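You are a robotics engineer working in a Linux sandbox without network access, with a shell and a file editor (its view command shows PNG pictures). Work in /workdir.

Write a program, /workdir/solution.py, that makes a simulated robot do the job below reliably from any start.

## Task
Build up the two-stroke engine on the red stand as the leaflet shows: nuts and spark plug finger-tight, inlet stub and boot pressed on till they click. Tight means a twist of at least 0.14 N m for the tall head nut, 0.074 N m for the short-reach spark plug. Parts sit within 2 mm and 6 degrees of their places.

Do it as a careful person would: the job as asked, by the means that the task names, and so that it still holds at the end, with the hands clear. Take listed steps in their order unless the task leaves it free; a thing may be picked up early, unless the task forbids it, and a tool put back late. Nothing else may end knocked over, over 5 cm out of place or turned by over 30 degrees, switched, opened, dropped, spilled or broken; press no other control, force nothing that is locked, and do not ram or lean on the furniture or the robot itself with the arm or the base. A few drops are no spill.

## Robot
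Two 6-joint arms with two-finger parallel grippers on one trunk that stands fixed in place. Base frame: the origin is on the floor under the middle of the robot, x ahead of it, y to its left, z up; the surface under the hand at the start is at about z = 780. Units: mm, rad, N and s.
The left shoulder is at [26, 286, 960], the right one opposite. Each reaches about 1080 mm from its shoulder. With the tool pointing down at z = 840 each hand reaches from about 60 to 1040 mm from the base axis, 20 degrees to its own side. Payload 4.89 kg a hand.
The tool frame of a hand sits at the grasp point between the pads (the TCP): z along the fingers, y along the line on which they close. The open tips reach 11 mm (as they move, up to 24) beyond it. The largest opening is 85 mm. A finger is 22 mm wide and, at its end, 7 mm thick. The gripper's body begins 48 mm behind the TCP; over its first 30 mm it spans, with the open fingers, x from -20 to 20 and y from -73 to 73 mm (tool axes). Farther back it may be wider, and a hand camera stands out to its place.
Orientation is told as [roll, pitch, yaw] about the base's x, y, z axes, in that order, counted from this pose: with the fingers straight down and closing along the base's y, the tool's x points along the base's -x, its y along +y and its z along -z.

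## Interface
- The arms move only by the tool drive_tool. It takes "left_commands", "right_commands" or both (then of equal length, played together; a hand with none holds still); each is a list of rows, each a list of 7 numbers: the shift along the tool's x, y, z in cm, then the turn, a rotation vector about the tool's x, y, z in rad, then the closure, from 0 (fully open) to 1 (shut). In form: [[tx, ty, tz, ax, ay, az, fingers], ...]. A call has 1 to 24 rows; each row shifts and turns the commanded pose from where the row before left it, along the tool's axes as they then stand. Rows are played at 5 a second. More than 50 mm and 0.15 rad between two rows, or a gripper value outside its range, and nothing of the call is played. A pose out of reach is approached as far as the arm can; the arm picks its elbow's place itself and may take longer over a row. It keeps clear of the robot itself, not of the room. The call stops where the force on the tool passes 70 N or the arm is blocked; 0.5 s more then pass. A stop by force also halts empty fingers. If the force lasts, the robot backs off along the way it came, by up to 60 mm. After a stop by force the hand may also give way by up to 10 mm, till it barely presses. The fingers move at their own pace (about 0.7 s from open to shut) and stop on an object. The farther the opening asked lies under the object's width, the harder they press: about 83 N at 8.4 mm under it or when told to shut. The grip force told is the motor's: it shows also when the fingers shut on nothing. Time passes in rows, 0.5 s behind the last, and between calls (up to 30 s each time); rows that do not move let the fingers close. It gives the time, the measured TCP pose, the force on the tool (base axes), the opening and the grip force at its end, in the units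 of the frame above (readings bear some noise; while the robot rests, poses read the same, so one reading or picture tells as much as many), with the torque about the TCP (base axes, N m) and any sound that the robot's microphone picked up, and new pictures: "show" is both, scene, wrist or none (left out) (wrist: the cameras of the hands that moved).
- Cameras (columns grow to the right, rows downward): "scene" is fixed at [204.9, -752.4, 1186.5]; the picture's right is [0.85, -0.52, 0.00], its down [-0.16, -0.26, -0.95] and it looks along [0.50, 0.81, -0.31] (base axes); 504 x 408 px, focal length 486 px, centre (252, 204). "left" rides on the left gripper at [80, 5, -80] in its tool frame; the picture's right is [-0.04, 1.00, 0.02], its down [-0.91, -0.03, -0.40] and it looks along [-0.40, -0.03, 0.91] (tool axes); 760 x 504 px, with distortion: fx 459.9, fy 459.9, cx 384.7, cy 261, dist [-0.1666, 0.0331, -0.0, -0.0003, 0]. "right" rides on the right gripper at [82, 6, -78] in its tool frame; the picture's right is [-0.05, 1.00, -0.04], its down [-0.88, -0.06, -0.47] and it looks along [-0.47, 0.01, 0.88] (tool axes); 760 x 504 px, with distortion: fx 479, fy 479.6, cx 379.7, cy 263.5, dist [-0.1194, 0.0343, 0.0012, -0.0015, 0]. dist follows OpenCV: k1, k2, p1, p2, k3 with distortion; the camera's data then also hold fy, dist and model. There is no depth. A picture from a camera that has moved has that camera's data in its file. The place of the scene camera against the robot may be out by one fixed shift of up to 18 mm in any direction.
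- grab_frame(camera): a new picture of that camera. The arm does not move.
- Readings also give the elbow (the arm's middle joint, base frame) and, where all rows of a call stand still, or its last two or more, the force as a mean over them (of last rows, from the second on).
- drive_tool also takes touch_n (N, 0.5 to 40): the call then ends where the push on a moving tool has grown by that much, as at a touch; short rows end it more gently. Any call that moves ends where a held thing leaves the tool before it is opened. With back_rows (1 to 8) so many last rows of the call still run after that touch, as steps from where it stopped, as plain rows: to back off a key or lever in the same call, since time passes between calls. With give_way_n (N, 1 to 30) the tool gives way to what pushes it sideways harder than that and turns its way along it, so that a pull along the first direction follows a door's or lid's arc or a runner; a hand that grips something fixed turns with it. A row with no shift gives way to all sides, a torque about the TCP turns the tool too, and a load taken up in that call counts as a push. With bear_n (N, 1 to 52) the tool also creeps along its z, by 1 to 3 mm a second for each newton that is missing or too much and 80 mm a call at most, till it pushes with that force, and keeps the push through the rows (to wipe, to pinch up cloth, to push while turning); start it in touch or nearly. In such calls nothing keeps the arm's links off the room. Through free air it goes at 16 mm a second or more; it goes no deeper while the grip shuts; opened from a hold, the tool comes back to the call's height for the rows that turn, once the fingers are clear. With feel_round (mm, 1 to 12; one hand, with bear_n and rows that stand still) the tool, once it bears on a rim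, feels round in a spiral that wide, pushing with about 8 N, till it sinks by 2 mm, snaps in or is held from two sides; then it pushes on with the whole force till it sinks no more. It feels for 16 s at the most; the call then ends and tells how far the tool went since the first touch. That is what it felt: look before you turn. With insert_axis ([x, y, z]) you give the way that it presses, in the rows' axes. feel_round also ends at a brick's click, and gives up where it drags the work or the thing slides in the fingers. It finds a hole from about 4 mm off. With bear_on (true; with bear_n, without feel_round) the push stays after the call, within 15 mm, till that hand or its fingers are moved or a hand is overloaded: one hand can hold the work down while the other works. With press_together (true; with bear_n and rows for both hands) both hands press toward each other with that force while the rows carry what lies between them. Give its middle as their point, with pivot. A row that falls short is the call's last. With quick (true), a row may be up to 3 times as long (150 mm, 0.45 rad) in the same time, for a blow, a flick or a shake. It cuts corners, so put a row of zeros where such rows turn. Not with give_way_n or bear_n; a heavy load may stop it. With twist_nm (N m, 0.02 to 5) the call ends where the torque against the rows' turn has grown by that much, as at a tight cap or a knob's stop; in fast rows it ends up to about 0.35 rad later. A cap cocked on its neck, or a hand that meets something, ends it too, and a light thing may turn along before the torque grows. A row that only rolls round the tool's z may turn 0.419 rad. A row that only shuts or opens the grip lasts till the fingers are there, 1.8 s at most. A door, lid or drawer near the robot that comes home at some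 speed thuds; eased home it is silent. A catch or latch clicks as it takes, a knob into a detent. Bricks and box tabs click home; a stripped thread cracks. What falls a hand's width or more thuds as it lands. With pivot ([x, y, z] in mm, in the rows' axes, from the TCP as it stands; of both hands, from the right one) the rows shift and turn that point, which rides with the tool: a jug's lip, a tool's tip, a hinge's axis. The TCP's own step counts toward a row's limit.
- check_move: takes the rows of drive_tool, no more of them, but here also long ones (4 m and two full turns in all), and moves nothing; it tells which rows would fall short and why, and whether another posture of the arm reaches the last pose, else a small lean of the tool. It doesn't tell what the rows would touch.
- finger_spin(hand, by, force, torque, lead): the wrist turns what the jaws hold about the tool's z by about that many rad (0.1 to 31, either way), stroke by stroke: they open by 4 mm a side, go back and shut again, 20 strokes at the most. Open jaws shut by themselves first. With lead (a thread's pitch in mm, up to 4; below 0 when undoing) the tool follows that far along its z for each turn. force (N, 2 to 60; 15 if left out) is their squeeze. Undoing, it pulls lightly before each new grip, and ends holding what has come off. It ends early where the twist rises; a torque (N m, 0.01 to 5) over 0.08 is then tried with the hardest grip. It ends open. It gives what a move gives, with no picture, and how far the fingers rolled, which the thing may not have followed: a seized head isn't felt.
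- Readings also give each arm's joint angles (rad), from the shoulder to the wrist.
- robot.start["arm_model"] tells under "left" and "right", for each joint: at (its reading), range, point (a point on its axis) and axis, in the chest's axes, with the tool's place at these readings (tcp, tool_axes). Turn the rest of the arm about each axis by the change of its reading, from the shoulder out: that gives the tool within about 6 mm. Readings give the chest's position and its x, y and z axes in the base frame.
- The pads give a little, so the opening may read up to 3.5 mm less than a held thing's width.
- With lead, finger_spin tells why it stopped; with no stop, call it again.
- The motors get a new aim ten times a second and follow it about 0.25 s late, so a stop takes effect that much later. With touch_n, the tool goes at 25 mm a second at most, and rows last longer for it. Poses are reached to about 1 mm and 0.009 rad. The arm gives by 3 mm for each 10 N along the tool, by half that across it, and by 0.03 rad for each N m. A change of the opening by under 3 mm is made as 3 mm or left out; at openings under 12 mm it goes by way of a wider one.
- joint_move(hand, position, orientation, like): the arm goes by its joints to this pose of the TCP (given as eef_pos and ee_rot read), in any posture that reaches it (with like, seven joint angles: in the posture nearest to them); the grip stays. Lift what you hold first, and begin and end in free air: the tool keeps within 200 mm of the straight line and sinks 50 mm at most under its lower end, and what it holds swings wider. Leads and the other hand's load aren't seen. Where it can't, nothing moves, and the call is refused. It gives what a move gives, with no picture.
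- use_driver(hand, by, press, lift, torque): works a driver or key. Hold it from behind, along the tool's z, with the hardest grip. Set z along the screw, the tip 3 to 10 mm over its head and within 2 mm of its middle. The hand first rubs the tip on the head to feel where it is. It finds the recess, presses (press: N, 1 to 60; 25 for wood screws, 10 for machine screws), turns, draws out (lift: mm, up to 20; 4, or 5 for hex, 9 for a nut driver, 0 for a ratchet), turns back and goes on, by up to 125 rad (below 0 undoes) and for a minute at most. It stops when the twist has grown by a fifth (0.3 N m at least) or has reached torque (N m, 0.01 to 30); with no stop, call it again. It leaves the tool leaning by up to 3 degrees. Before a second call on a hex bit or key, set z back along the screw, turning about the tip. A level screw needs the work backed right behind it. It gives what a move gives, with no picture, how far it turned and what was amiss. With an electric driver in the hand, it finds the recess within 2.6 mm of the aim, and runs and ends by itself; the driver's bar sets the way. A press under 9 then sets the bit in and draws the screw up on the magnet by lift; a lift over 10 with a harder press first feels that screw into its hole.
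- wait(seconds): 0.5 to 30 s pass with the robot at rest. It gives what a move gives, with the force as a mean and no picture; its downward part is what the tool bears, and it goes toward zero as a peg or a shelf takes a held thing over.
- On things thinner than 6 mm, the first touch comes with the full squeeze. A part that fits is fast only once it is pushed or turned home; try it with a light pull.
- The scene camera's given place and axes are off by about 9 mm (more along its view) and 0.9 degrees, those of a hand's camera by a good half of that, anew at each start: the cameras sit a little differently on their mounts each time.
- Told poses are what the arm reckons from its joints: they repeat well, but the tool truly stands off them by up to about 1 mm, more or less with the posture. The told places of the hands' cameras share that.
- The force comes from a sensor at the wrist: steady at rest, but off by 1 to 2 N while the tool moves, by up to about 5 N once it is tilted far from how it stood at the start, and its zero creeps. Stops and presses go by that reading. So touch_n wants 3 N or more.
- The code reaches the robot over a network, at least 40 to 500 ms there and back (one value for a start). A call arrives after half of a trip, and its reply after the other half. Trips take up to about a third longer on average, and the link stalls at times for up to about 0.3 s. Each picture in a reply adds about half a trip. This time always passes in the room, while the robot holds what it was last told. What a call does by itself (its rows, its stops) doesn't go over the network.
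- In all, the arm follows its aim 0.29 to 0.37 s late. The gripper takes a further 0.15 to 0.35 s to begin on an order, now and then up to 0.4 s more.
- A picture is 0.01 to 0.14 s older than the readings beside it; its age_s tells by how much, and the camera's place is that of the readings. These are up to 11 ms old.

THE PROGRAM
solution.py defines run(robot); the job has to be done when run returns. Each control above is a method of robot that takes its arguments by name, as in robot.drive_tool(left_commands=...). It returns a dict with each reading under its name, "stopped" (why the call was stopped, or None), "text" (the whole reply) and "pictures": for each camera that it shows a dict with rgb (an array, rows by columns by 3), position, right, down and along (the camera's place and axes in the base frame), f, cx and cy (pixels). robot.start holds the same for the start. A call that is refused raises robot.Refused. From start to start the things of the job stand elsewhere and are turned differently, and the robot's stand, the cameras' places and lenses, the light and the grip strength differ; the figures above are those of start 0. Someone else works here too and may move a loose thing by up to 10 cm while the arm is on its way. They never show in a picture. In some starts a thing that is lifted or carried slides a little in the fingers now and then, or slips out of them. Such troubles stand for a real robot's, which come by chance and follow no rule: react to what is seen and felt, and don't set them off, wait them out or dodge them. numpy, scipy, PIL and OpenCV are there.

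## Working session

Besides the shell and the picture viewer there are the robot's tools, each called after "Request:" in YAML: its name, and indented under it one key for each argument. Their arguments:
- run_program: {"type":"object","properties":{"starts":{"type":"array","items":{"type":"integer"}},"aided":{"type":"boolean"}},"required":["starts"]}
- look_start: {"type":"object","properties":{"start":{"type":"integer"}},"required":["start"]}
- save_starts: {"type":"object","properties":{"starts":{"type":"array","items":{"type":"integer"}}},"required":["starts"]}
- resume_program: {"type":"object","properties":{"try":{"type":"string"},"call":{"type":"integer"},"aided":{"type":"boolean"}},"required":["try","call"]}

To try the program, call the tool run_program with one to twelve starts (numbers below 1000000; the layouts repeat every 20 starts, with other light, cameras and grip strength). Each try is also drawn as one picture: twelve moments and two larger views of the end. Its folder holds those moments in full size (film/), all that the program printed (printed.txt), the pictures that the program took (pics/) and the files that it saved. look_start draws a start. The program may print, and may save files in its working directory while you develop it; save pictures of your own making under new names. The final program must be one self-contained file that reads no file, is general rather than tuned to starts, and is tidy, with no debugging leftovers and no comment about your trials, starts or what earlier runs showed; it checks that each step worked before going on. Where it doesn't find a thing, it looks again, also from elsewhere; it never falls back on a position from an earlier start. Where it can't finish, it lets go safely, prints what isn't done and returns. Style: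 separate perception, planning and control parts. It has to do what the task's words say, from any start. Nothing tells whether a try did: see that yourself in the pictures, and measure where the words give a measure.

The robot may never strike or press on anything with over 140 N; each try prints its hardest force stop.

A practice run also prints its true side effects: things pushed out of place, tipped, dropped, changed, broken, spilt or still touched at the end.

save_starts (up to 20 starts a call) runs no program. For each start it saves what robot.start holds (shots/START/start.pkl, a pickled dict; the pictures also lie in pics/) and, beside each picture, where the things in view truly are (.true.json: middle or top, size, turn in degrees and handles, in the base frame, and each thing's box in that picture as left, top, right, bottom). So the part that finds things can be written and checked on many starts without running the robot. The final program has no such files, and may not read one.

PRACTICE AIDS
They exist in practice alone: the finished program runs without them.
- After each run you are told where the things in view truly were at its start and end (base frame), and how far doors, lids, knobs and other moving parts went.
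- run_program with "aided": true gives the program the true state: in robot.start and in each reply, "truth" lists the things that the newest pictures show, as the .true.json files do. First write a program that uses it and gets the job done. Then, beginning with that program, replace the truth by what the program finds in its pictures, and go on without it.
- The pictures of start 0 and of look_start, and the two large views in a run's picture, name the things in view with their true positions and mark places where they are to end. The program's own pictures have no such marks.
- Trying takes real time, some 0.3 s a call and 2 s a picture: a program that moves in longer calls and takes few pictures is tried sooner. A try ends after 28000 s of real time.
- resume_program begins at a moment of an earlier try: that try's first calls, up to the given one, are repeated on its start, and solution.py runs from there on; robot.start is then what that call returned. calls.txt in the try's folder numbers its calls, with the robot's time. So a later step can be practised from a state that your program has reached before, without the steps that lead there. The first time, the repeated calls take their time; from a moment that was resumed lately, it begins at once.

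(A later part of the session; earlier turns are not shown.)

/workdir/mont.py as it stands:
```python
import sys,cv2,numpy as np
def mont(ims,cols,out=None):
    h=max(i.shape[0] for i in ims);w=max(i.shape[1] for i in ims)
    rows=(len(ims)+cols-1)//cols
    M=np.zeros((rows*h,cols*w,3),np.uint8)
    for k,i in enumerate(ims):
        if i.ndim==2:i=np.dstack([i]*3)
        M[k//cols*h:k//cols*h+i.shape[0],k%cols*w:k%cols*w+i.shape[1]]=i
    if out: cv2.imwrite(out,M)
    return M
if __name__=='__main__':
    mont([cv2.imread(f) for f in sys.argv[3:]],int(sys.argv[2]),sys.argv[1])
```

View /workdir/v/a.png

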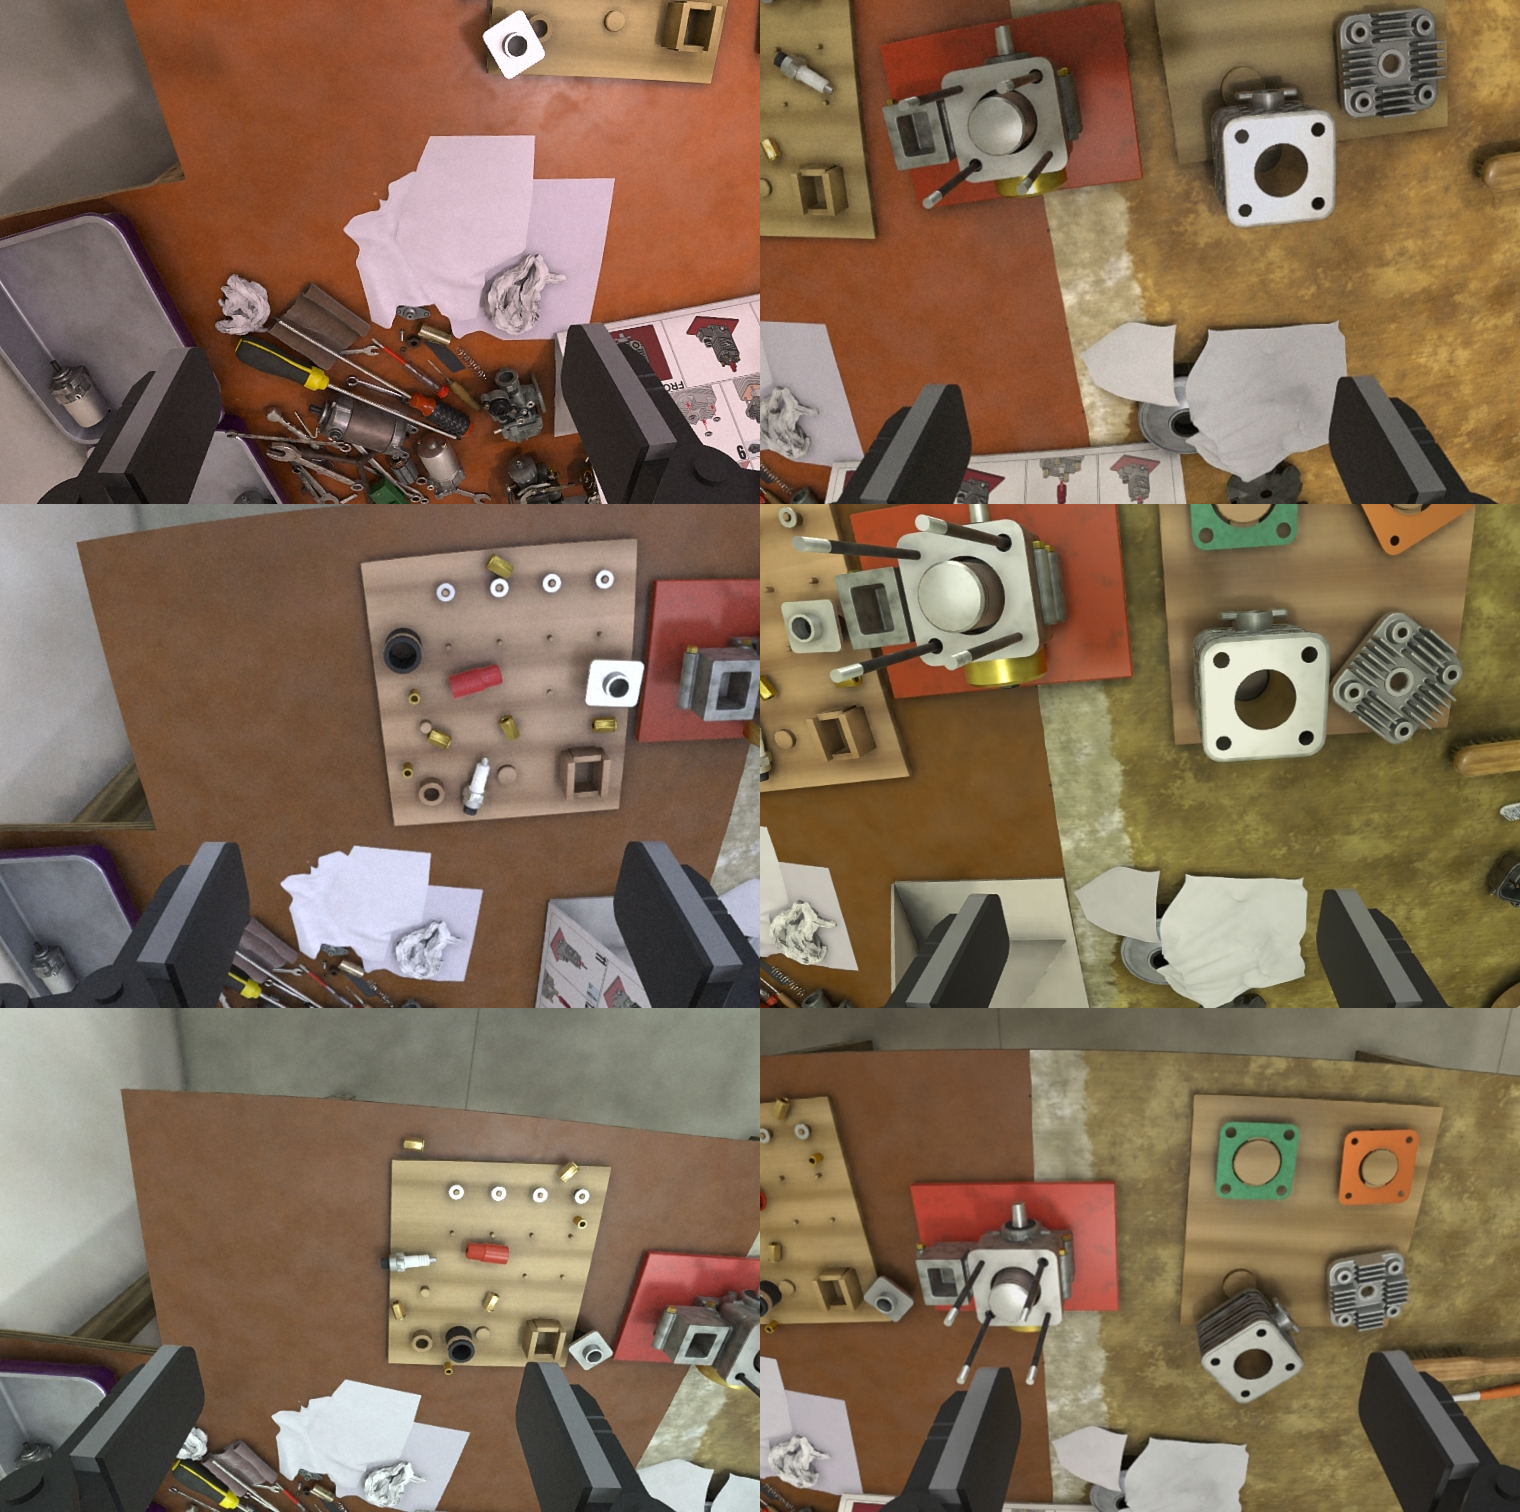

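View /workdir/v/c.png

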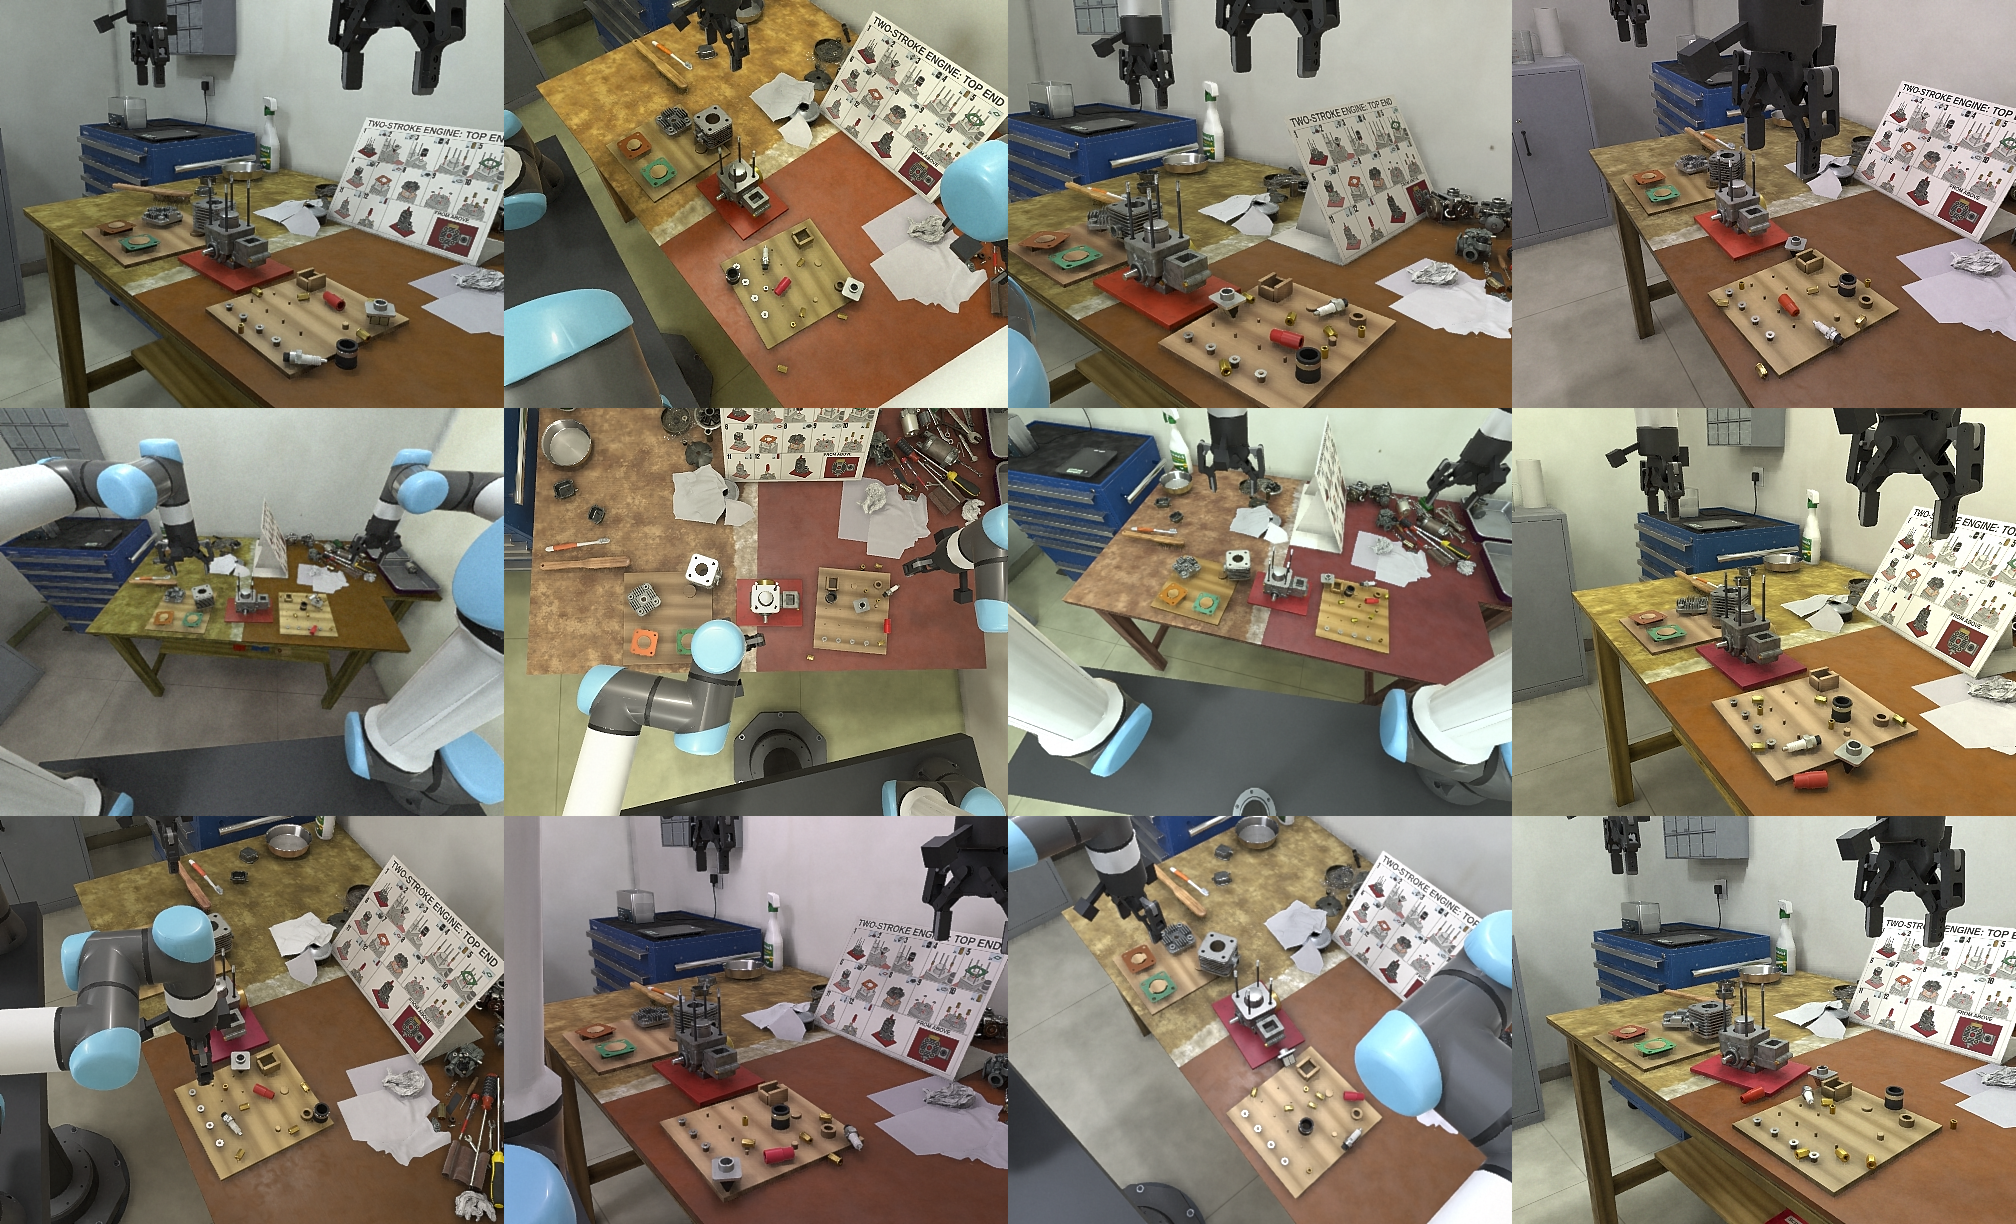

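View /workdir/v/d.png

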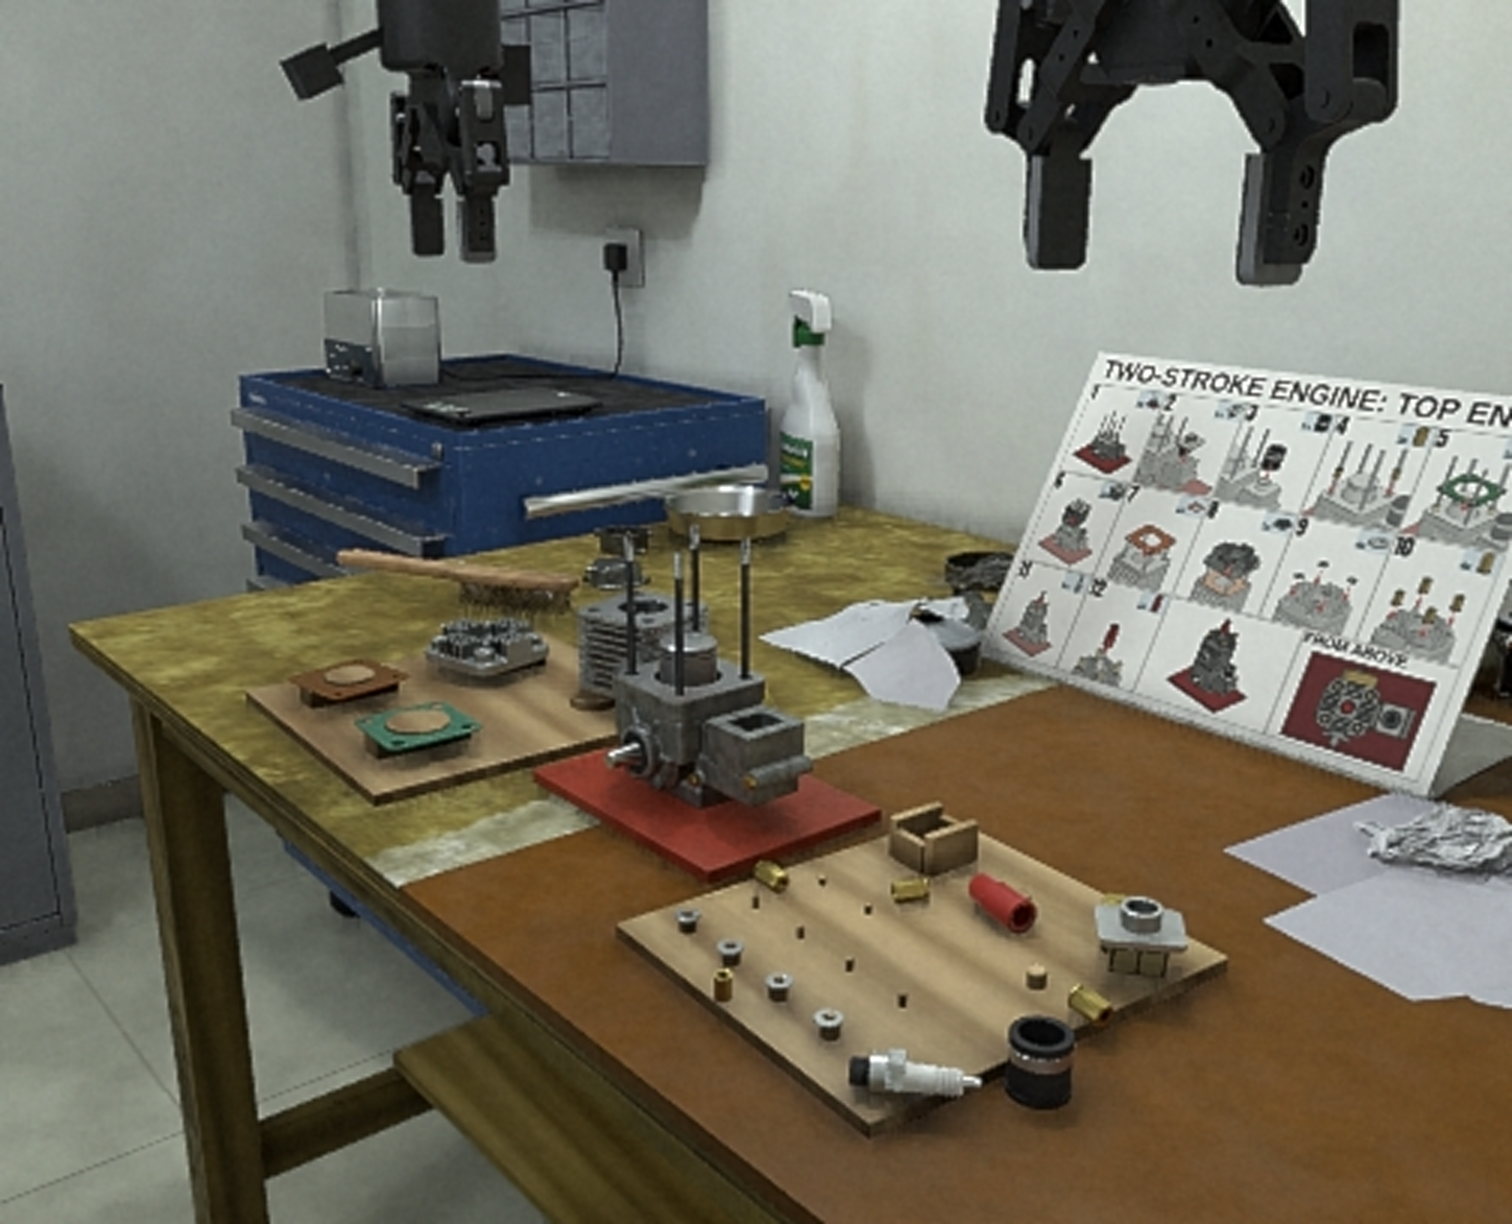

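```bash
cd /workdir; cat > tab.py <<'E'
import json,pickle,collections
T=collections.defaultdict(list)
for s in range(20):
    seen=set()
    for c in ['scene','left','right']:
        d=json.load(open(f'shots/{s}/pics/000_{c}.true.json'))
        for t in d['things']:
            k=(t['name'],tuple(t.get('centre',t.get('top'))))
            if k in seen: continue
            seen.add(k); T[t['name']].append((s,t))
for n,l in T.items():
    print(n,len(l))
    if n in('head washer',): l=l[::4]
    print('   '+' | '.join(f"{s}:{','.join(str(int(x)) for x in t['centre'])} y{int(t['yaw'])} t{t['tilt']}" for s,t in l))
    print('   sizes',set(tuple(t['size']) for s,t in l), set(k for s,t in l for k in t))
for s in range(20):
    d=pickle.load(open(f'shots/{s}/start.pkl','rb'));print(s,d['left_eef_pos'],d['left_ee_rot'],d['right_eef_pos'],d['right_ee_rot'],d['chest position'],d['pictures']['scene']['position'])
E
python3 tab.py
```

```text
reed valve block 20
   0:718,-296,807 y49 t0 | 1:552,-224,811 y-59 t0 | 2:485,-211,817 y-2 t0 | 3:725,-139,791 y132 t0 | 4:701,-363,810 y145 t0 | 5:601,-326,814 y4 t0 | 6:563,-161,804 y179 t5 | 7:600,-295,804 y-78 t0 | 8:618,-159,803 y-12 t0 | 9:343,-225,807 y154 t0 | 10:640,-91,797 y69 t74 | 11:699,-207,812 y-170 t5 | 12:687,-346,809 y112 t0 | 13:505,-98,801 y89 t0 | 14:372,-313,816 y-143 t0 | 15:613,-94,815 y64 t0 | 16:633,-161,813 y168 t0 | 17:741,-315,804 y79 t0 | 18:686,-269,802 y-4 t0 | 19:720,-310,814 y9 t4
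   sizes {(43.0, 49.0, 43.0), (39.0, 45.0, 39.0), (42.0, 49.0, 42.0), (37.0, 43.0, 37.0), (41.0, 47.0, 41.0), (38.0, 43.0, 38.0), (42.0, 48.0, 42.0), (40.0, 46.0, 40.0), (38.0, 44.0, 38.0)} {'yaw', 'centre', 'name', 'foot_top_z', 'box', 'size', 'tilt'}
green base gasket 20
   0:505,196,805 y-84 t0 | 1:341,286,807 y-82 t0 | 2:404,149,809 y-88 t0 | 3:596,234,795 y-93 t0 | 4:654,208,804 y-100 t0 | 5:606,187,812 y-101 t0 | 6:413,226,801 y-100 t0 | 7:579,264,806 y-93 t0 | 8:448,185,797 y-79 t0 | 9:350,295,803 y-87 t0 | 10:565,308,801 y-101 t0 | 11:498,129,808 y-81 t0 | 12:616,198,806 y-90 t0 | 13:318,272,798 y-80 t0 | 14:293,205,813 y-87 t0 | 15:509,263,809 y-86 t0 | 16:568,200,806 y-86 t0 | 17:670,124,797 y-100 t0 | 18:525,261,797 y-82 t0 | 19:481,125,807 y-74 t0
   sizes {(70.0, 70.0, 1.0), (77.0, 77.0, 1.0), (80.0, 80.0, 1.0), (74.0, 74.0, 1.0), (71.0, 71.0, 1.0), (72.0, 72.0, 1.0), (78.0, 78.0, 1.0), (79.0, 79.0, 1.0), (81.0, 81.0, 1.0), (75.0, 75.0, 1.0), (73.0, 73.0, 1.0), (76.0, 76.0, 1.0)} {'yaw', 'centre', 'name', 'foot_top_z', 'box', 'size', 'tilt'}
finned cylinder barrel 20
   0:694,203,827 y115 t0 | 1:517,318,830 y-86 t0 | 2:543,155,837 y-88 t0 | 3:775,234,818 y-143 t0 | 4:767,167,830 y107 t0 | 5:790,98,833 y-31 t0 | 6:562,153,823 y-168 t0 | 7:766,282,831 y125 t0 | 8:639,250,824 y106 t0 | 9:550,289,826 y22 t0 | 10:740,236,828 y22 t0 | 11:639,152,831 y-81 t0 | 12:800,169,828 y-134 t0 | 13:432,239,819 y103 t0 | 14:493,252,835 y75 t0 | 15:702,235,834 y78 t0 | 16:771,229,833 y95 t0 | 17:793,103,822 y-133 t0 | 18:715,255,822 y135 t1 | 19:586,135,832 y45 t0
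   sizes {(81.0, 93.0, 76.0), (78.0, 90.0, 73.0), (82.0, 95.0, 77.0), (86.0, 99.0, 81.0), (88.0, 101.0, 82.0), (90.0, 103.0, 84.0), (90.0, 104.0, 84.0), (80.0, 93.0, 76.0), (89.0, 102.0, 83.0), (84.0, 98.0, 79.0), (79.0, 92.0, 75.0), (79.0, 91.0, 74.0), (83.0, 96.0, 78.0)} {'yaw', 'centre', 'name', 'foot_top_z', 'box', 'size', 'tilt'}
copper head gasket 20
   0:492,323,805 y-73 t0 | 1:325,398,806 y-84 t0 | 2:399,279,809 y-58 t0 | 3:604,350,795 y-89 t0 | 4:674,336,803 y-90 t0 | 5:631,315,811 y68 t0 | 6:433,342,801 y64 t0 | 7:585,384,806 y-81 t0 | 8:424,314,797 y-88 t0 | 9:342,425,803 y113 t0 | 10:591,423,801 y-105 t0 | 11:477,258,808 y113 t0 | 12:614,318,805 y101 t0 | 13:299,382,797 y-99 t0 | 14:288,333,813 y88 t0 | 15:499,391,809 y-69 t0 | 16:559,334,806 y-70 t0 | 17:692,237,797 y-129 t0 | 18:504,375,797 y100 t0 | 19:449,242,807 y97 t0
   sizes {(70.0, 70.0, 1.0), (77.0, 77.0, 1.0), (80.0, 80.0, 1.0), (74.0, 74.0, 1.0), (71.0, 71.0, 1.0), (72.0, 72.0, 1.0), (78.0, 78.0, 1.0), (79.0, 79.0, 1.0), (81.0, 81.0, 1.0), (75.0, 75.0, 1.0), (73.0, 73.0, 1.0), (76.0, 76.0, 1.0)} {'yaw', 'centre', 'name', 'foot_top_z', 'box', 'size', 'tilt'}
cylinder head 20
   0:610,332,812 y-160 t0 | 1:452,417,813 y-82 t0 | 2:553,284,817 y-125 t0 | 3:736,358,802 y-81 t0 | 4:817,312,811 y-100 t0 | 5:755,292,818 y22 t0 | 6:552,333,808 y141 t0 | 7:713,393,814 y59 t0 | 8:552,342,805 y170 t0 | 9:485,434,810 y-87 t0 | 10:714,397,809 y-101 t0 | 11:614,269,815 y-37 t0 | 12:754,303,812 y105 t0 | 13:408,396,804 y78 t0 | 14:435,347,820 y-155 t0 | 15:629,394,816 y129 t0 | 16:689,325,814 y-149 t0 | 17:814,216,805 y-100 t0 | 18:633,394,805 y-82 t0 | 19:585,286,814 y118 t0
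   sizes {(84.0, 84.0, 24.0), (78.0, 78.0, 22.0), (83.0, 83.0, 24.0), (86.0, 86.0, 24.0), (88.0, 88.0, 25.0), (80.0, 80.0, 23.0), (89.0, 89.0, 25.0), (90.0, 90.0, 26.0), (79.0, 79.0, 23.0), (81.0, 81.0, 23.0), (82.0, 82.0, 23.0)} {'yaw', 'centre', 'name', 'foot_top_z', 'box', 'size', 'tilt'}
hollow dowel 35
   0:523,-208,795 y-127 t0 | 0:731,-113,795 y-176 t0 | 1:399,-118,799 y-106 t0 | 2:504,-393,803 y127 t0 | 2:584,-401,803 y-56 t0 | 3:763,-300,787 y176 t0 | 3:575,-180,787 y-83 t0 | 4:773,-337,797 y-58 t0 | 4:784,-209,797 y-154 t0 | 5:642,-355,801 y-168 t0 | 5:606,-384,801 y178 t0 | 6:478,-267,791 y82 t0 | 7:634,-216,800 y-31 t0 | 7:568,-120,800 y0 t0 | 8:534,-162,789 y66 t0 | 8:571,-209,789 y-52 t0 | 9:538,-67,794 y-12 t0 | 9:442,-107,794 y149 t0 | 10:606,-180,794 y-77 t0 | 11:792,-423,791 y-108 t0 | 11:652,-293,799 y19 t0 | 12:563,-209,797 y110 t0 | 12:639,-272,797 y-112 t0 | 14:422,-203,803 y-83 t0 | 14:389,-187,803 y0 t0 | 15:617,-213,802 y124 t0 | 15:660,-250,802 y-65 t0 | 16:763,-192,800 y-174 t0 | 16:689,-125,800 y-124 t0 | 17:705,-485,789 y-14 t0 | 17:526,-445,789 y-49 t0 | 18:739,-261,788 y-165 t0 | 18:621,-112,788 y-169 t0 | 19:770,-361,800 y105 t0 | 19:633,-369,800 y46 t0
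   sizes {(9.0, 9.0, 13.0), (10.0, 10.0, 14.0), (10.0, 10.0, 13.0), (11.0, 11.0, 15.0), (10.0, 10.0, 15.0)} {'yaw', 'centre', 'name', 'foot_top_z', 'box', 'size', 'tilt'}
head washer 66
   0:541,-138,798 y108 t0 | 1:373,-40,802 y-101 t0 | 2:395,-225,806 y78 t0 | 3:547,-185,790 y-74 t0 | 4:581,-205,800 y-93 t0 | 5:529,-201,804 y87 t0 | 7:541,-116,803 y-79 t0 | 8:506,-250,792 y112 t0 | 9:355,-93,797 y82 t0 | 10:452,-204,797 y72 t0 | 11:540,-342,802 y-104 t0 | 12:596,-285,800 y106 t0 | 15:518,-212,805 y-94 t0 | 16:568,-243,803 y104 t0 | 17:548,-357,792 y69 t0 | 18:568,-214,791 y98 t0 | 19:558,-372,803 y-88 t0
   sizes {(15.0, 15.0, 2.0), (16.0, 16.0, 2.0), (14.0, 14.0, 2.0)} {'yaw', 'centre', 'name', 'foot_top_z', 'box', 'size', 'tilt'}
rubber inlet stub 20
   0:614,-338,795 y27 t0 | 1:353,-56,807 y102 t0 | 2:457,-403,813 y-166 t0 | 3:722,-291,796 y72 t0 | 4:695,-300,806 y-88 t0 | 5:643,-248,810 y-65 t0 | 6:527,-234,800 y32 t0 | 7:668,-203,809 y-165 t0 | 8:759,-328,799 y-152 t0 | 9:491,-140,803 y94 t0 | 10:534,-237,804 y154 t0 | 11:755,-330,808 y-128 t0 | 12:775,-371,805 y-118 t0 | 13:504,-165,796 y0 t0 | 14:445,-159,812 y-72 t0 | 15:648,-189,811 y-147 t0 | 16:730,-294,809 y165 t0 | 17:595,-452,798 y161 t0 | 18:663,-173,798 y-107 t0 | 19:672,-316,809 y-71 t0
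   sizes {(33.0, 33.0, 34.0), (30.0, 30.0, 31.0), (29.0, 29.0, 30.0), (31.0, 31.0, 32.0), (32.0, 32.0, 33.0)} {'yaw', 'centre', 'name', 'foot_top_z', 'box', 'size', 'tilt'}
tall head nut 77
   0:668,-314,794 y-6 t95 | 0:607,-119,795 y-170 t93 | 0:754,-249,795 y-152 t93 | 0:665,-173,795 y-114 t93 | 1:505,-254,790 y133 t90 | 1:436,-203,799 y41 t90 | 1:336,-272,790 y-51 t90 | 1:500,-108,799 y-163 t90 | 2:538,-300,803 y19 t90 | 2:385,-318,803 y58 t90 | 2:549,-370,803 y-113 t90 | 2:535,-207,803 y-90 t90 | 3:685,-362,787 y113 t93 | 3:505,-352,778 y175 t93 | 3:670,-260,787 y77 t93 | 3:525,-202,787 y48 t92 | 4:648,-252,797 y17 t90 | 4:648,-310,797 y-3 t90 | 4:562,-391,797 y-45 t90 | 4:736,-417,797 y126 t90 | 5:485,-150,793 y-117 t90 | 5:708,-414,793 y-25 t93 | 5:715,-365,796 y-80 t0 | 6:530,-361,791 y-7 t90 | 6:484,-208,791 y-73 t90 | 7:671,-152,800 y-65 t90 | 7:585,-89,800 y-36 t90 | 7:509,-197,800 y-34 t90 | 7:730,-269,800 y89 t90 | 8:565,-376,789 y32 t90 | 8:692,-348,789 y6 t90 | 8:601,-268,789 y-167 t90 | 8:748,-252,789 y-59 t90 | 9:414,-164,794 y139 t90 | 9:562,-170,794 y-48 t90 | 9:497,-201,794 y-86 t90 | 9:507,-258,785 y100 t90 | 10:518,-92,794 y116 t93 | 10:616,-214,794 y0 t93 | 10:543,-179,794 y45 t93 | 10:586,-215,794 y13 t93 | 11:661,-268,799 y-116 t93 | 11:537,-368,799 y-88 t93 | 11:605,-434,799 y-35 t93 | 11:582,-400,799 y168 t93 | 12:804,-284,796 y171 t93 | 12:737,-262,796 y24 t93 | 12:666,-153,788 y-56 t90 | 12:779,-286,796 y-51 t93 | 13:582,-263,779 y179 t93 | 13:501,-28,779 y-92 t93 | 13:414,-203,787 y80 t93 | 13:493,-288,779 y172 t90 | 14:345,-370,803 y-100 t90 | 14:442,-221,803 y40 t90 | 14:453,-359,803 y13 t90 | 14:436,-276,803 y-98 t90 | 15:585,-210,802 y48 t90 | 15:508,-298,802 y104 t90 | 15:566,-300,802 y58 t90 | 15:690,-240,802 y90 t90 | 16:682,-323,800 y106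 t90 | 16:706,-132,800 y21 t90 | 16:787,-322,800 y-105 t90 | 16:559,-336,800 y-128 t90 | 17:667,-398,789 y31 t90 | 17:634,-470,789 y147 t90 | 17:519,-384,789 y-69 t90 | 17:678,-430,789 y44 t90 | 18:603,-143,788 y-148 t90 | 18:521,-117,788 y-24 t90 | 18:622,-277,788 y-140 t90 | 18:574,-288,788 y63 t90 | 19:641,-405,800 y-111 t90 | 19:783,-437,800 y175 t90 | 19:548,-440,800 y-67 t90 | 19:535,-266,800 y-153 t90
   sizes {(15.0, 15.0, 21.0), (14.0, 14.0, 20.0), (13.0, 13.0, 19.0)} {'yaw', 'centre', 'name', 'foot_top_z', 'box', 'size', 'tilt'}
short-reach spark plug 7
   1:440,-56,802 y145 t90 | 5:626,-429,804 y22 t90 | 6:574,-304,794 y13 t90 | 9:556,-245,797 y-23 t90 | 10:585,-331,798 y86 t90 | 13:404,-255,791 y44 t90 | 14:421,-370,806 y-31 t90
   sizes {(22.0, 19.0, 57.0), (25.0, 22.0, 64.0), (23.0, 20.0, 58.0), (23.0, 20.0, 60.0), (22.0, 19.0, 56.0)} {'yaw', 'centre', 'name', 'foot_top_z', 'box', 'size', 'tilt'}
spark plug boot 4
   5:526,-391,805 y-19 t90 | 6:500,-307,794 y-83 t90 | 13:448,-291,786 y-154 t80 | 14:523,-344,807 y97 t90
   sizes {(19.0, 19.0, 41.0), (20.0, 20.0, 41.0), (20.0, 20.0, 42.0)} {'yaw', 'centre', 'name', 'foot_top_z', 'box', 'size', 'tilt'}
long paper towel 2Traceback (most recent call last):
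  File "/workdir/tab.py", line 14, in <module>
    print('   '+' | '.join(f"{s}:{','.join(str(int(x)) for x in t['centre'])} y{int(t['yaw'])} t{t['tilt']}" for s,t in l))
                ~~~~~~~~~~^^^^^^^^^^^^^^^^^^^^^^^^^^^^^^^^^^^^^^^^^^^^^^^^^^^^^^^^^^^^^^^^^^^^^^^^^^^^^^^^^^^^^^^^^^^^^^^^
  File "/workdir/tab.py", line 14, in <genexpr>
    print('   '+' | '.join(f"{s}:{','.join(str(int(x)) for x in t['centre'])} y{int(t['yaw'])} t{t['tilt']}" for s,t in l))
                                                                                    ~^^^^^^^
KeyError: 'yaw'
```

```bash
cd /workdir; cat > tab.py <<'E'
import json,pickle,collections
T=collections.defaultdict(list)
for s in range(20):
    seen=set()
    for c in ['scene','left','right']:
        d=json.load(open(f'shots/{s}/pics/000_{c}.true.json'))
        for t in d['things']:
            k=(t['name'],tuple(t.get('centre',t.get('top'))))
            if k in seen: continue
            seen.add(k); T[t['name']].append((s,t))
for n,l in list(T.items())[11:]:
    print(n,l[:2])
for s in range(20):
    d=pickle.load(open(f'shots/{s}/start.pkl','rb'));print(s,d['left_eef_pos'],d['left_ee_rot'],d['right_eef_pos'],d['right_ee_rot'],d['chest position'],d['pictures']['scene']['position'],[(round(d['pictures'][c]['f']),d['pictures'][c]['rgb'].shape[:2]) for c in ('left','right')], [t['size'] for ss,t in T['finned cylinder barrel'] if ss==s])
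E
python3 tab.py
python3 mont.py v/a.png 3 shots/{4,5,6,7,8,9,10,11,12}/pics/000_right.png
python3 mont.py v/b.png 3 shots/{4,5,6,7,8,9,10,11,12}/pics/000_left.png

```

```text
long paper towel [(6, {'name': 'long paper towel', 'centre': [701.0, -428.0, 778.0], 'corners': [[806.0, -437.0, 777.0], [617.0, -341.0, 776.0], [591.0, -437.0, 776.0], [789.0, -473.0, 779.0]], 'top_z': 782.0, 'own_corners': [[617.0, -341.0, 776.0], [591.0, -437.0, 776.0], [789.0, -473.0, 779.0], [732.0, -369.0, 779.0]], 'lies_open': 1.0, 'box': [367, 137, 408, 179]}), (13, {'name': 'long paper towel', 'centre': [702.0, -302.0, 774.0], 'corners': [[807.0, -293.0, 774.0], [605.0, -229.0, 773.0], [596.0, -329.0, 773.0], [797.0, -332.0, 775.0]], 'top_z': 778.0, 'own_corners': [[605.0, -229.0, 773.0], [596.0, -329.0, 773.0], [797.0, -332.0, 775.0], [723.0, -238.0, 775.0]], 'lies_open': 1.0, 'box': [361, 267, 448, 326]})]
stand-mounted crankcase [(6, {'name': 'stand-mounted crankcase', 'centre': [502.0, -6.0, 866.0], 'size': [198.0, 141.0, 179.0], 'yaw': -97.0, 'tilt': 0, 'foot_top_z': [776.0, 955.0], 'box': [239, 138, 304, 209]}), (14, {'name': 'stand-mounted crankcase', 'centre': [451.0, 0.0, 879.0], 'size': [201.0, 144.0, 182.0], 'yaw': -100.0, 'tilt': 0, 'foot_top_z': [788.0, 970.0], 'box': [230, 164, 292, 228]})]
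creased paper towel [(6, {'name': 'creased paper towel', 'centre': [701.0, -493.0, 778.0], 'corners': [[777.0, -551.0, 776.0], [774.0, -470.0, 777.0], [647.0, -432.0, 777.0], [660.0, -545.0, 777.0]], 'top_z': 783.0, 'own_corners': [[647.0, -432.0, 777.0], [660.0, -545.0, 777.0], [777.0, -551.0, 776.0], [774.0, -470.0, 777.0]], 'lies_open': 1.0, 'box': [399, 142, 423, 174]}), (13, {'name': 'creased paper towel', 'centre': [713.0, -366.0, 774.0], 'corners': [[782.0, -331.0, 774.0], [650.0, -315.0, 774.0], [671.0, -415.0, 773.0], [797.0, -411.0, 773.0]], 'top_z': 780.0, 'own_corners': [[650.0, -315.0, 774.0], [681.0, -424.0, 773.0], [797.0, -411.0, 773.0], [782.0, -331.0, 774.0]], 'lies_open': 1.0})]
flat paper towel [(6, {'name': 'flat paper towel', 'centre': [754.0, -383.0, 777.0], 'corners': [[869.0, -323.0, 776.0], [689.0, -279.0, 776.0], [641.0, -459.0, 776.0], [826.0, -462.0, 782.0]], 'top_z': 785.0, 'own_corners': [[689.0, -279.0, 776.0], [641.0, -459.0, 776.0], [815.0, -468.0, 785.0], [869.0, -323.0, 776.0]], 'lies_open': 1.0, 'box': [343, 123, 394, 163]}), (13, {'name': 'flat paper towel', 'centre': [748.0, -249.0, 773.0], 'corners': [[851.0, -170.0, 773.0], [666.0, -157.0, 773.0], [648.0, -342.0, 773.0], [831.0, -315.0, 778.0]], 'top_z': 782.0, 'own_corners': [[666.0, -157.0, 773.0], [648.0, -342.0, 773.0], [821.0, -322.0, 782.0], [851.0, -170.0, 773.0]], 'lies_open': 1.0, 'box': [358, 217, 457, 280]})]
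crumpled tissue [(6, {'name': 'crumpled tissue', 'centre': [790.0, -388.0, 785.0], 'corners': [[834.0, -380.0, 784.0], [778.0, -339.0, 784.0], [743.0, -363.0, 779.0], [807.0, -421.0, 786.0]], 'top_z': 797.0, 'box': [360, 129, 385, 147]}), (13, {'name': 'crumpled tissue', 'centre': [783.0, -248.0, 781.0], 'corners': [[826.0, -232.0, 781.0], [764.0, -201.0, 781.0], [733.0, -231.0, 776.0], [805.0, -277.0, 783.0]], 'top_z': 794.0, 'box': [403, 243, 443, 270]})]
paper offcut [(14, {'name': 'paper offcut', 'centre': [687.0, 72.0, 806.0], 'corners': [[716.0, 117.0, 830.0], [646.0, 117.0, 799.0], [681.0, 23.0, 788.0], [706.0, 37.0, 803.0]], 'top_z': 830.0, 'own_corners': [[646.0, 117.0, 799.0], [681.0, 23.0, 788.0], [706.0, 37.0, 803.0], [716.0, 117.0, 830.0]], 'lies_open': 1.0, 'box': [236, 147, 259, 166]})]
0 [536.9, 161.0, 1141.1] [0.0, 0.0, -0.002] [564.5, -417.0, 1160.1] [0.0, 0.0, 0.0] [0.0, 0.0, 960.1] [ 204.9 -752.4 1186.5] [(460, (504, 760)), (479, (504, 760))] [[79.0, 92.0, 75.0]]
1 [514.7, 222.1, 1144.4] [0.0, 0.0, 0.002] [597.4, -330.8, 1146.0] [0.002, -0.001, 0.0] [0.1, 0.0, 960.1] [ 190.3 -376.9 1699.4] [(538, (504, 760)), (475, (504, 760))] [[79.0, 91.0, 74.0]]
2 [554.4, 82.2, 1104.2] [0.0, 0.0, 0.0] [403.7, -388.8, 1200.9] [-0.004, 0.002, 0.0] [0.1, -0.2, 960.0] [  -1.8 -774.5 1243.4] [(452, (504, 760)), (533, (504, 760))] [[90.0, 104.0, 84.0]]
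3 [542.7, 142.1, 1169.9] [0.0, -0.002, 0.0] [513.9, -374.9, 1112.2] [0.0, 0.002, 0.002] [-0.2, -0.1, 960.0] [ 258.3 -727.2 1276.3] [(527, (504, 760)), (418, (504, 760))] [[79.0, 91.0, 74.0]]
4 [543.9, 134.9, 1126.0] [0.005, 0.002, 0.002] [602.4, -441.9, 1097.0] [0.0, -0.001, 0.0] [-0.1, 0.0, 959.9] [  17.3   -7.9 1488. ] [(479, (504, 760)), (416, (504, 760))] [[88.0, 101.0, 82.0]]
5 [557.6, 54.1, 1087.4] [0.0, 0.0, 0.0] [637.3, -415.2, 1081.5] [0.0, -0.002, 0.0] [-0.2, 0.0, 960.1] [ 5.416e+02 -1.100e+00  1.900e+03] [(531, (504, 760)), (500, (504, 760))] [[79.0, 91.0, 74.0]]
6 [543.1, 138.6, 1112.3] [0.0, 0.0, 0.0] [610.6, -394.4, 1084.8] [0.0, -0.002, 0.0] [0.2, -0.1, 960.0] [  -1.8   10.7 1465.5] [(459, (504, 760)), (428, (504, 760))] [[79.0, 91.0, 74.0]]
7 [560.3, 197.3, 1083.2] [0.0, 0.0, -0.002] [589.2, -343.6, 1131.0] [0.0, 0.002, -0.002] [-0.0, -0.1, 960.0] [ 191.8 -647.8 1216.5] [(419, (504, 760)), (467, (504, 760))] [[82.0, 95.0, 77.0]]
8 [541.1, 146.3, 1171.5] [0.0, 0.0, 0.0] [508.0, -338.4, 1113.6] [0.0, -0.002, 0.0] [-0.0, -0.2, 959.8] [ 453.9 -880.4 1904.4] [(506, (504, 760)), (502, (504, 760))] [[90.0, 103.0, 84.0]]
9 [536.3, 163.6, 1183.0] [0.0, 0.0, 0.0] [618.6, -357.7, 1119.6] [0.0, 0.0, 0.002] [-0.1, 0.0, 959.8] [  92.1 -728.5 1243.8] [(518, (504, 760)), (481, (504, 760))] [[82.0, 95.0, 77.0]]
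10 [523.7, 198.9, 1153.1] [-0.002, 0.002, 0.0] [577.7, -346.6, 1191.6] [0.0, 0.002, 0.0] [-0.1, 0.0, 959.8] [ 264.5 -328.3 1745.3] [(496, (504, 760)), (496, (504, 760))] [[89.0, 102.0, 83.0]]
11 [462.1, 107.5, 1181.3] [0.0, 0.0, 0.0] [634.0, -430.4, 1106.6] [0.0, 0.002, 0.0] [0.1, -0.2, 960.0] [ 202.7 -842.  1200.6] [(444, (504, 760)), (480, (504, 760))] [[81.0, 93.0, 76.0]]
12 [468.8, 68.6, 1154.7] [0.0, 0.0, 0.0] [639.5, -408.7, 1090.4] [0.0, 0.0, 0.0] [0.1, 0.0, 959.9] [ 163.5 -668.3 1286.9] [(526, (504, 760)), (516, (504, 760))] [[79.0, 92.0, 75.0]]
13 [541.6, 144.3, 1170.1] [0.0, 0.0, 0.002] [618.5, -298.7, 1064.1] [0.0, -0.002, 0.002] [0.1, 0.1, 960.0] [ 331.3 -188.8 1821.3] [(546, (504, 760)), (471, (504, 760))] [[78.0, 90.0, 73.0]]
14 [558.6, 44.6, 1090.9] [0.0, 0.0, -0.002] [475.2, -483.7, 1131.3] [0.0, 0.0, -0.002] [0.1, -0.1, 960.0] [1.200e+00 5.100e+00 1.468e+03] [(455, (504, 760)), (460, (504, 760))] [[80.0, 93.0, 76.0]]
15 [535.1, 166.0, 1133.7] [-0.002, 0.0, 0.0] [488.4, -275.6, 1167.3] [-0.002, -0.002, 0.002] [0.0, -0.1, 959.9] [ 224.3 -645.9 1440.3] [(554, (504, 760)), (520, (504, 760))] [[83.0, 96.0, 78.0]]
16 [452.5, 142.9, 1193.4] [0.0, 0.0, 0.0] [587.0, -308.0, 1185.9] [-0.002, 0.0, 0.0] [0.0, -0.0, 960.0] [ 140.3 -667.5 1275.3] [(524, (504, 760)), (512, (504, 760))] [[86.0, 99.0, 81.0]]
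17 [554.6, 77.8, 1074.6] [-0.002, -0.002, -0.002] [586.1, -504.1, 1169.5] [0.0, 0.0, 0.0] [-0.1, -0.1, 960.1] [  67.7 -667.5 1272.8] [(466, (504, 760)), (537, (504, 760))] [[86.0, 99.0, 81.0]]
18 [591.7, 272.0, 1161.1] [0.0, 0.0, 0.0] [497.6, -257.2, 1098.0] [0.0, 0.0, 0.0] [0.1, 0.0, 959.9] [ 499.2 -221.1 1832.3] [(535, (504, 760)), (528, (504, 760))] [[84.0, 98.0, 79.0]]
19 [471.2, 52.2, 1141.1] [0.0, 0.002, 0.0] [487.8, -394.4, 1112.3] [0.0, -0.002, -0.002] [-0.2, 0.1, 960.1] [ 575.1 -847.  2009.5] [(456, (504, 760)), (531, (504, 760))] [[82.0, 95.0, 77.0]]
```

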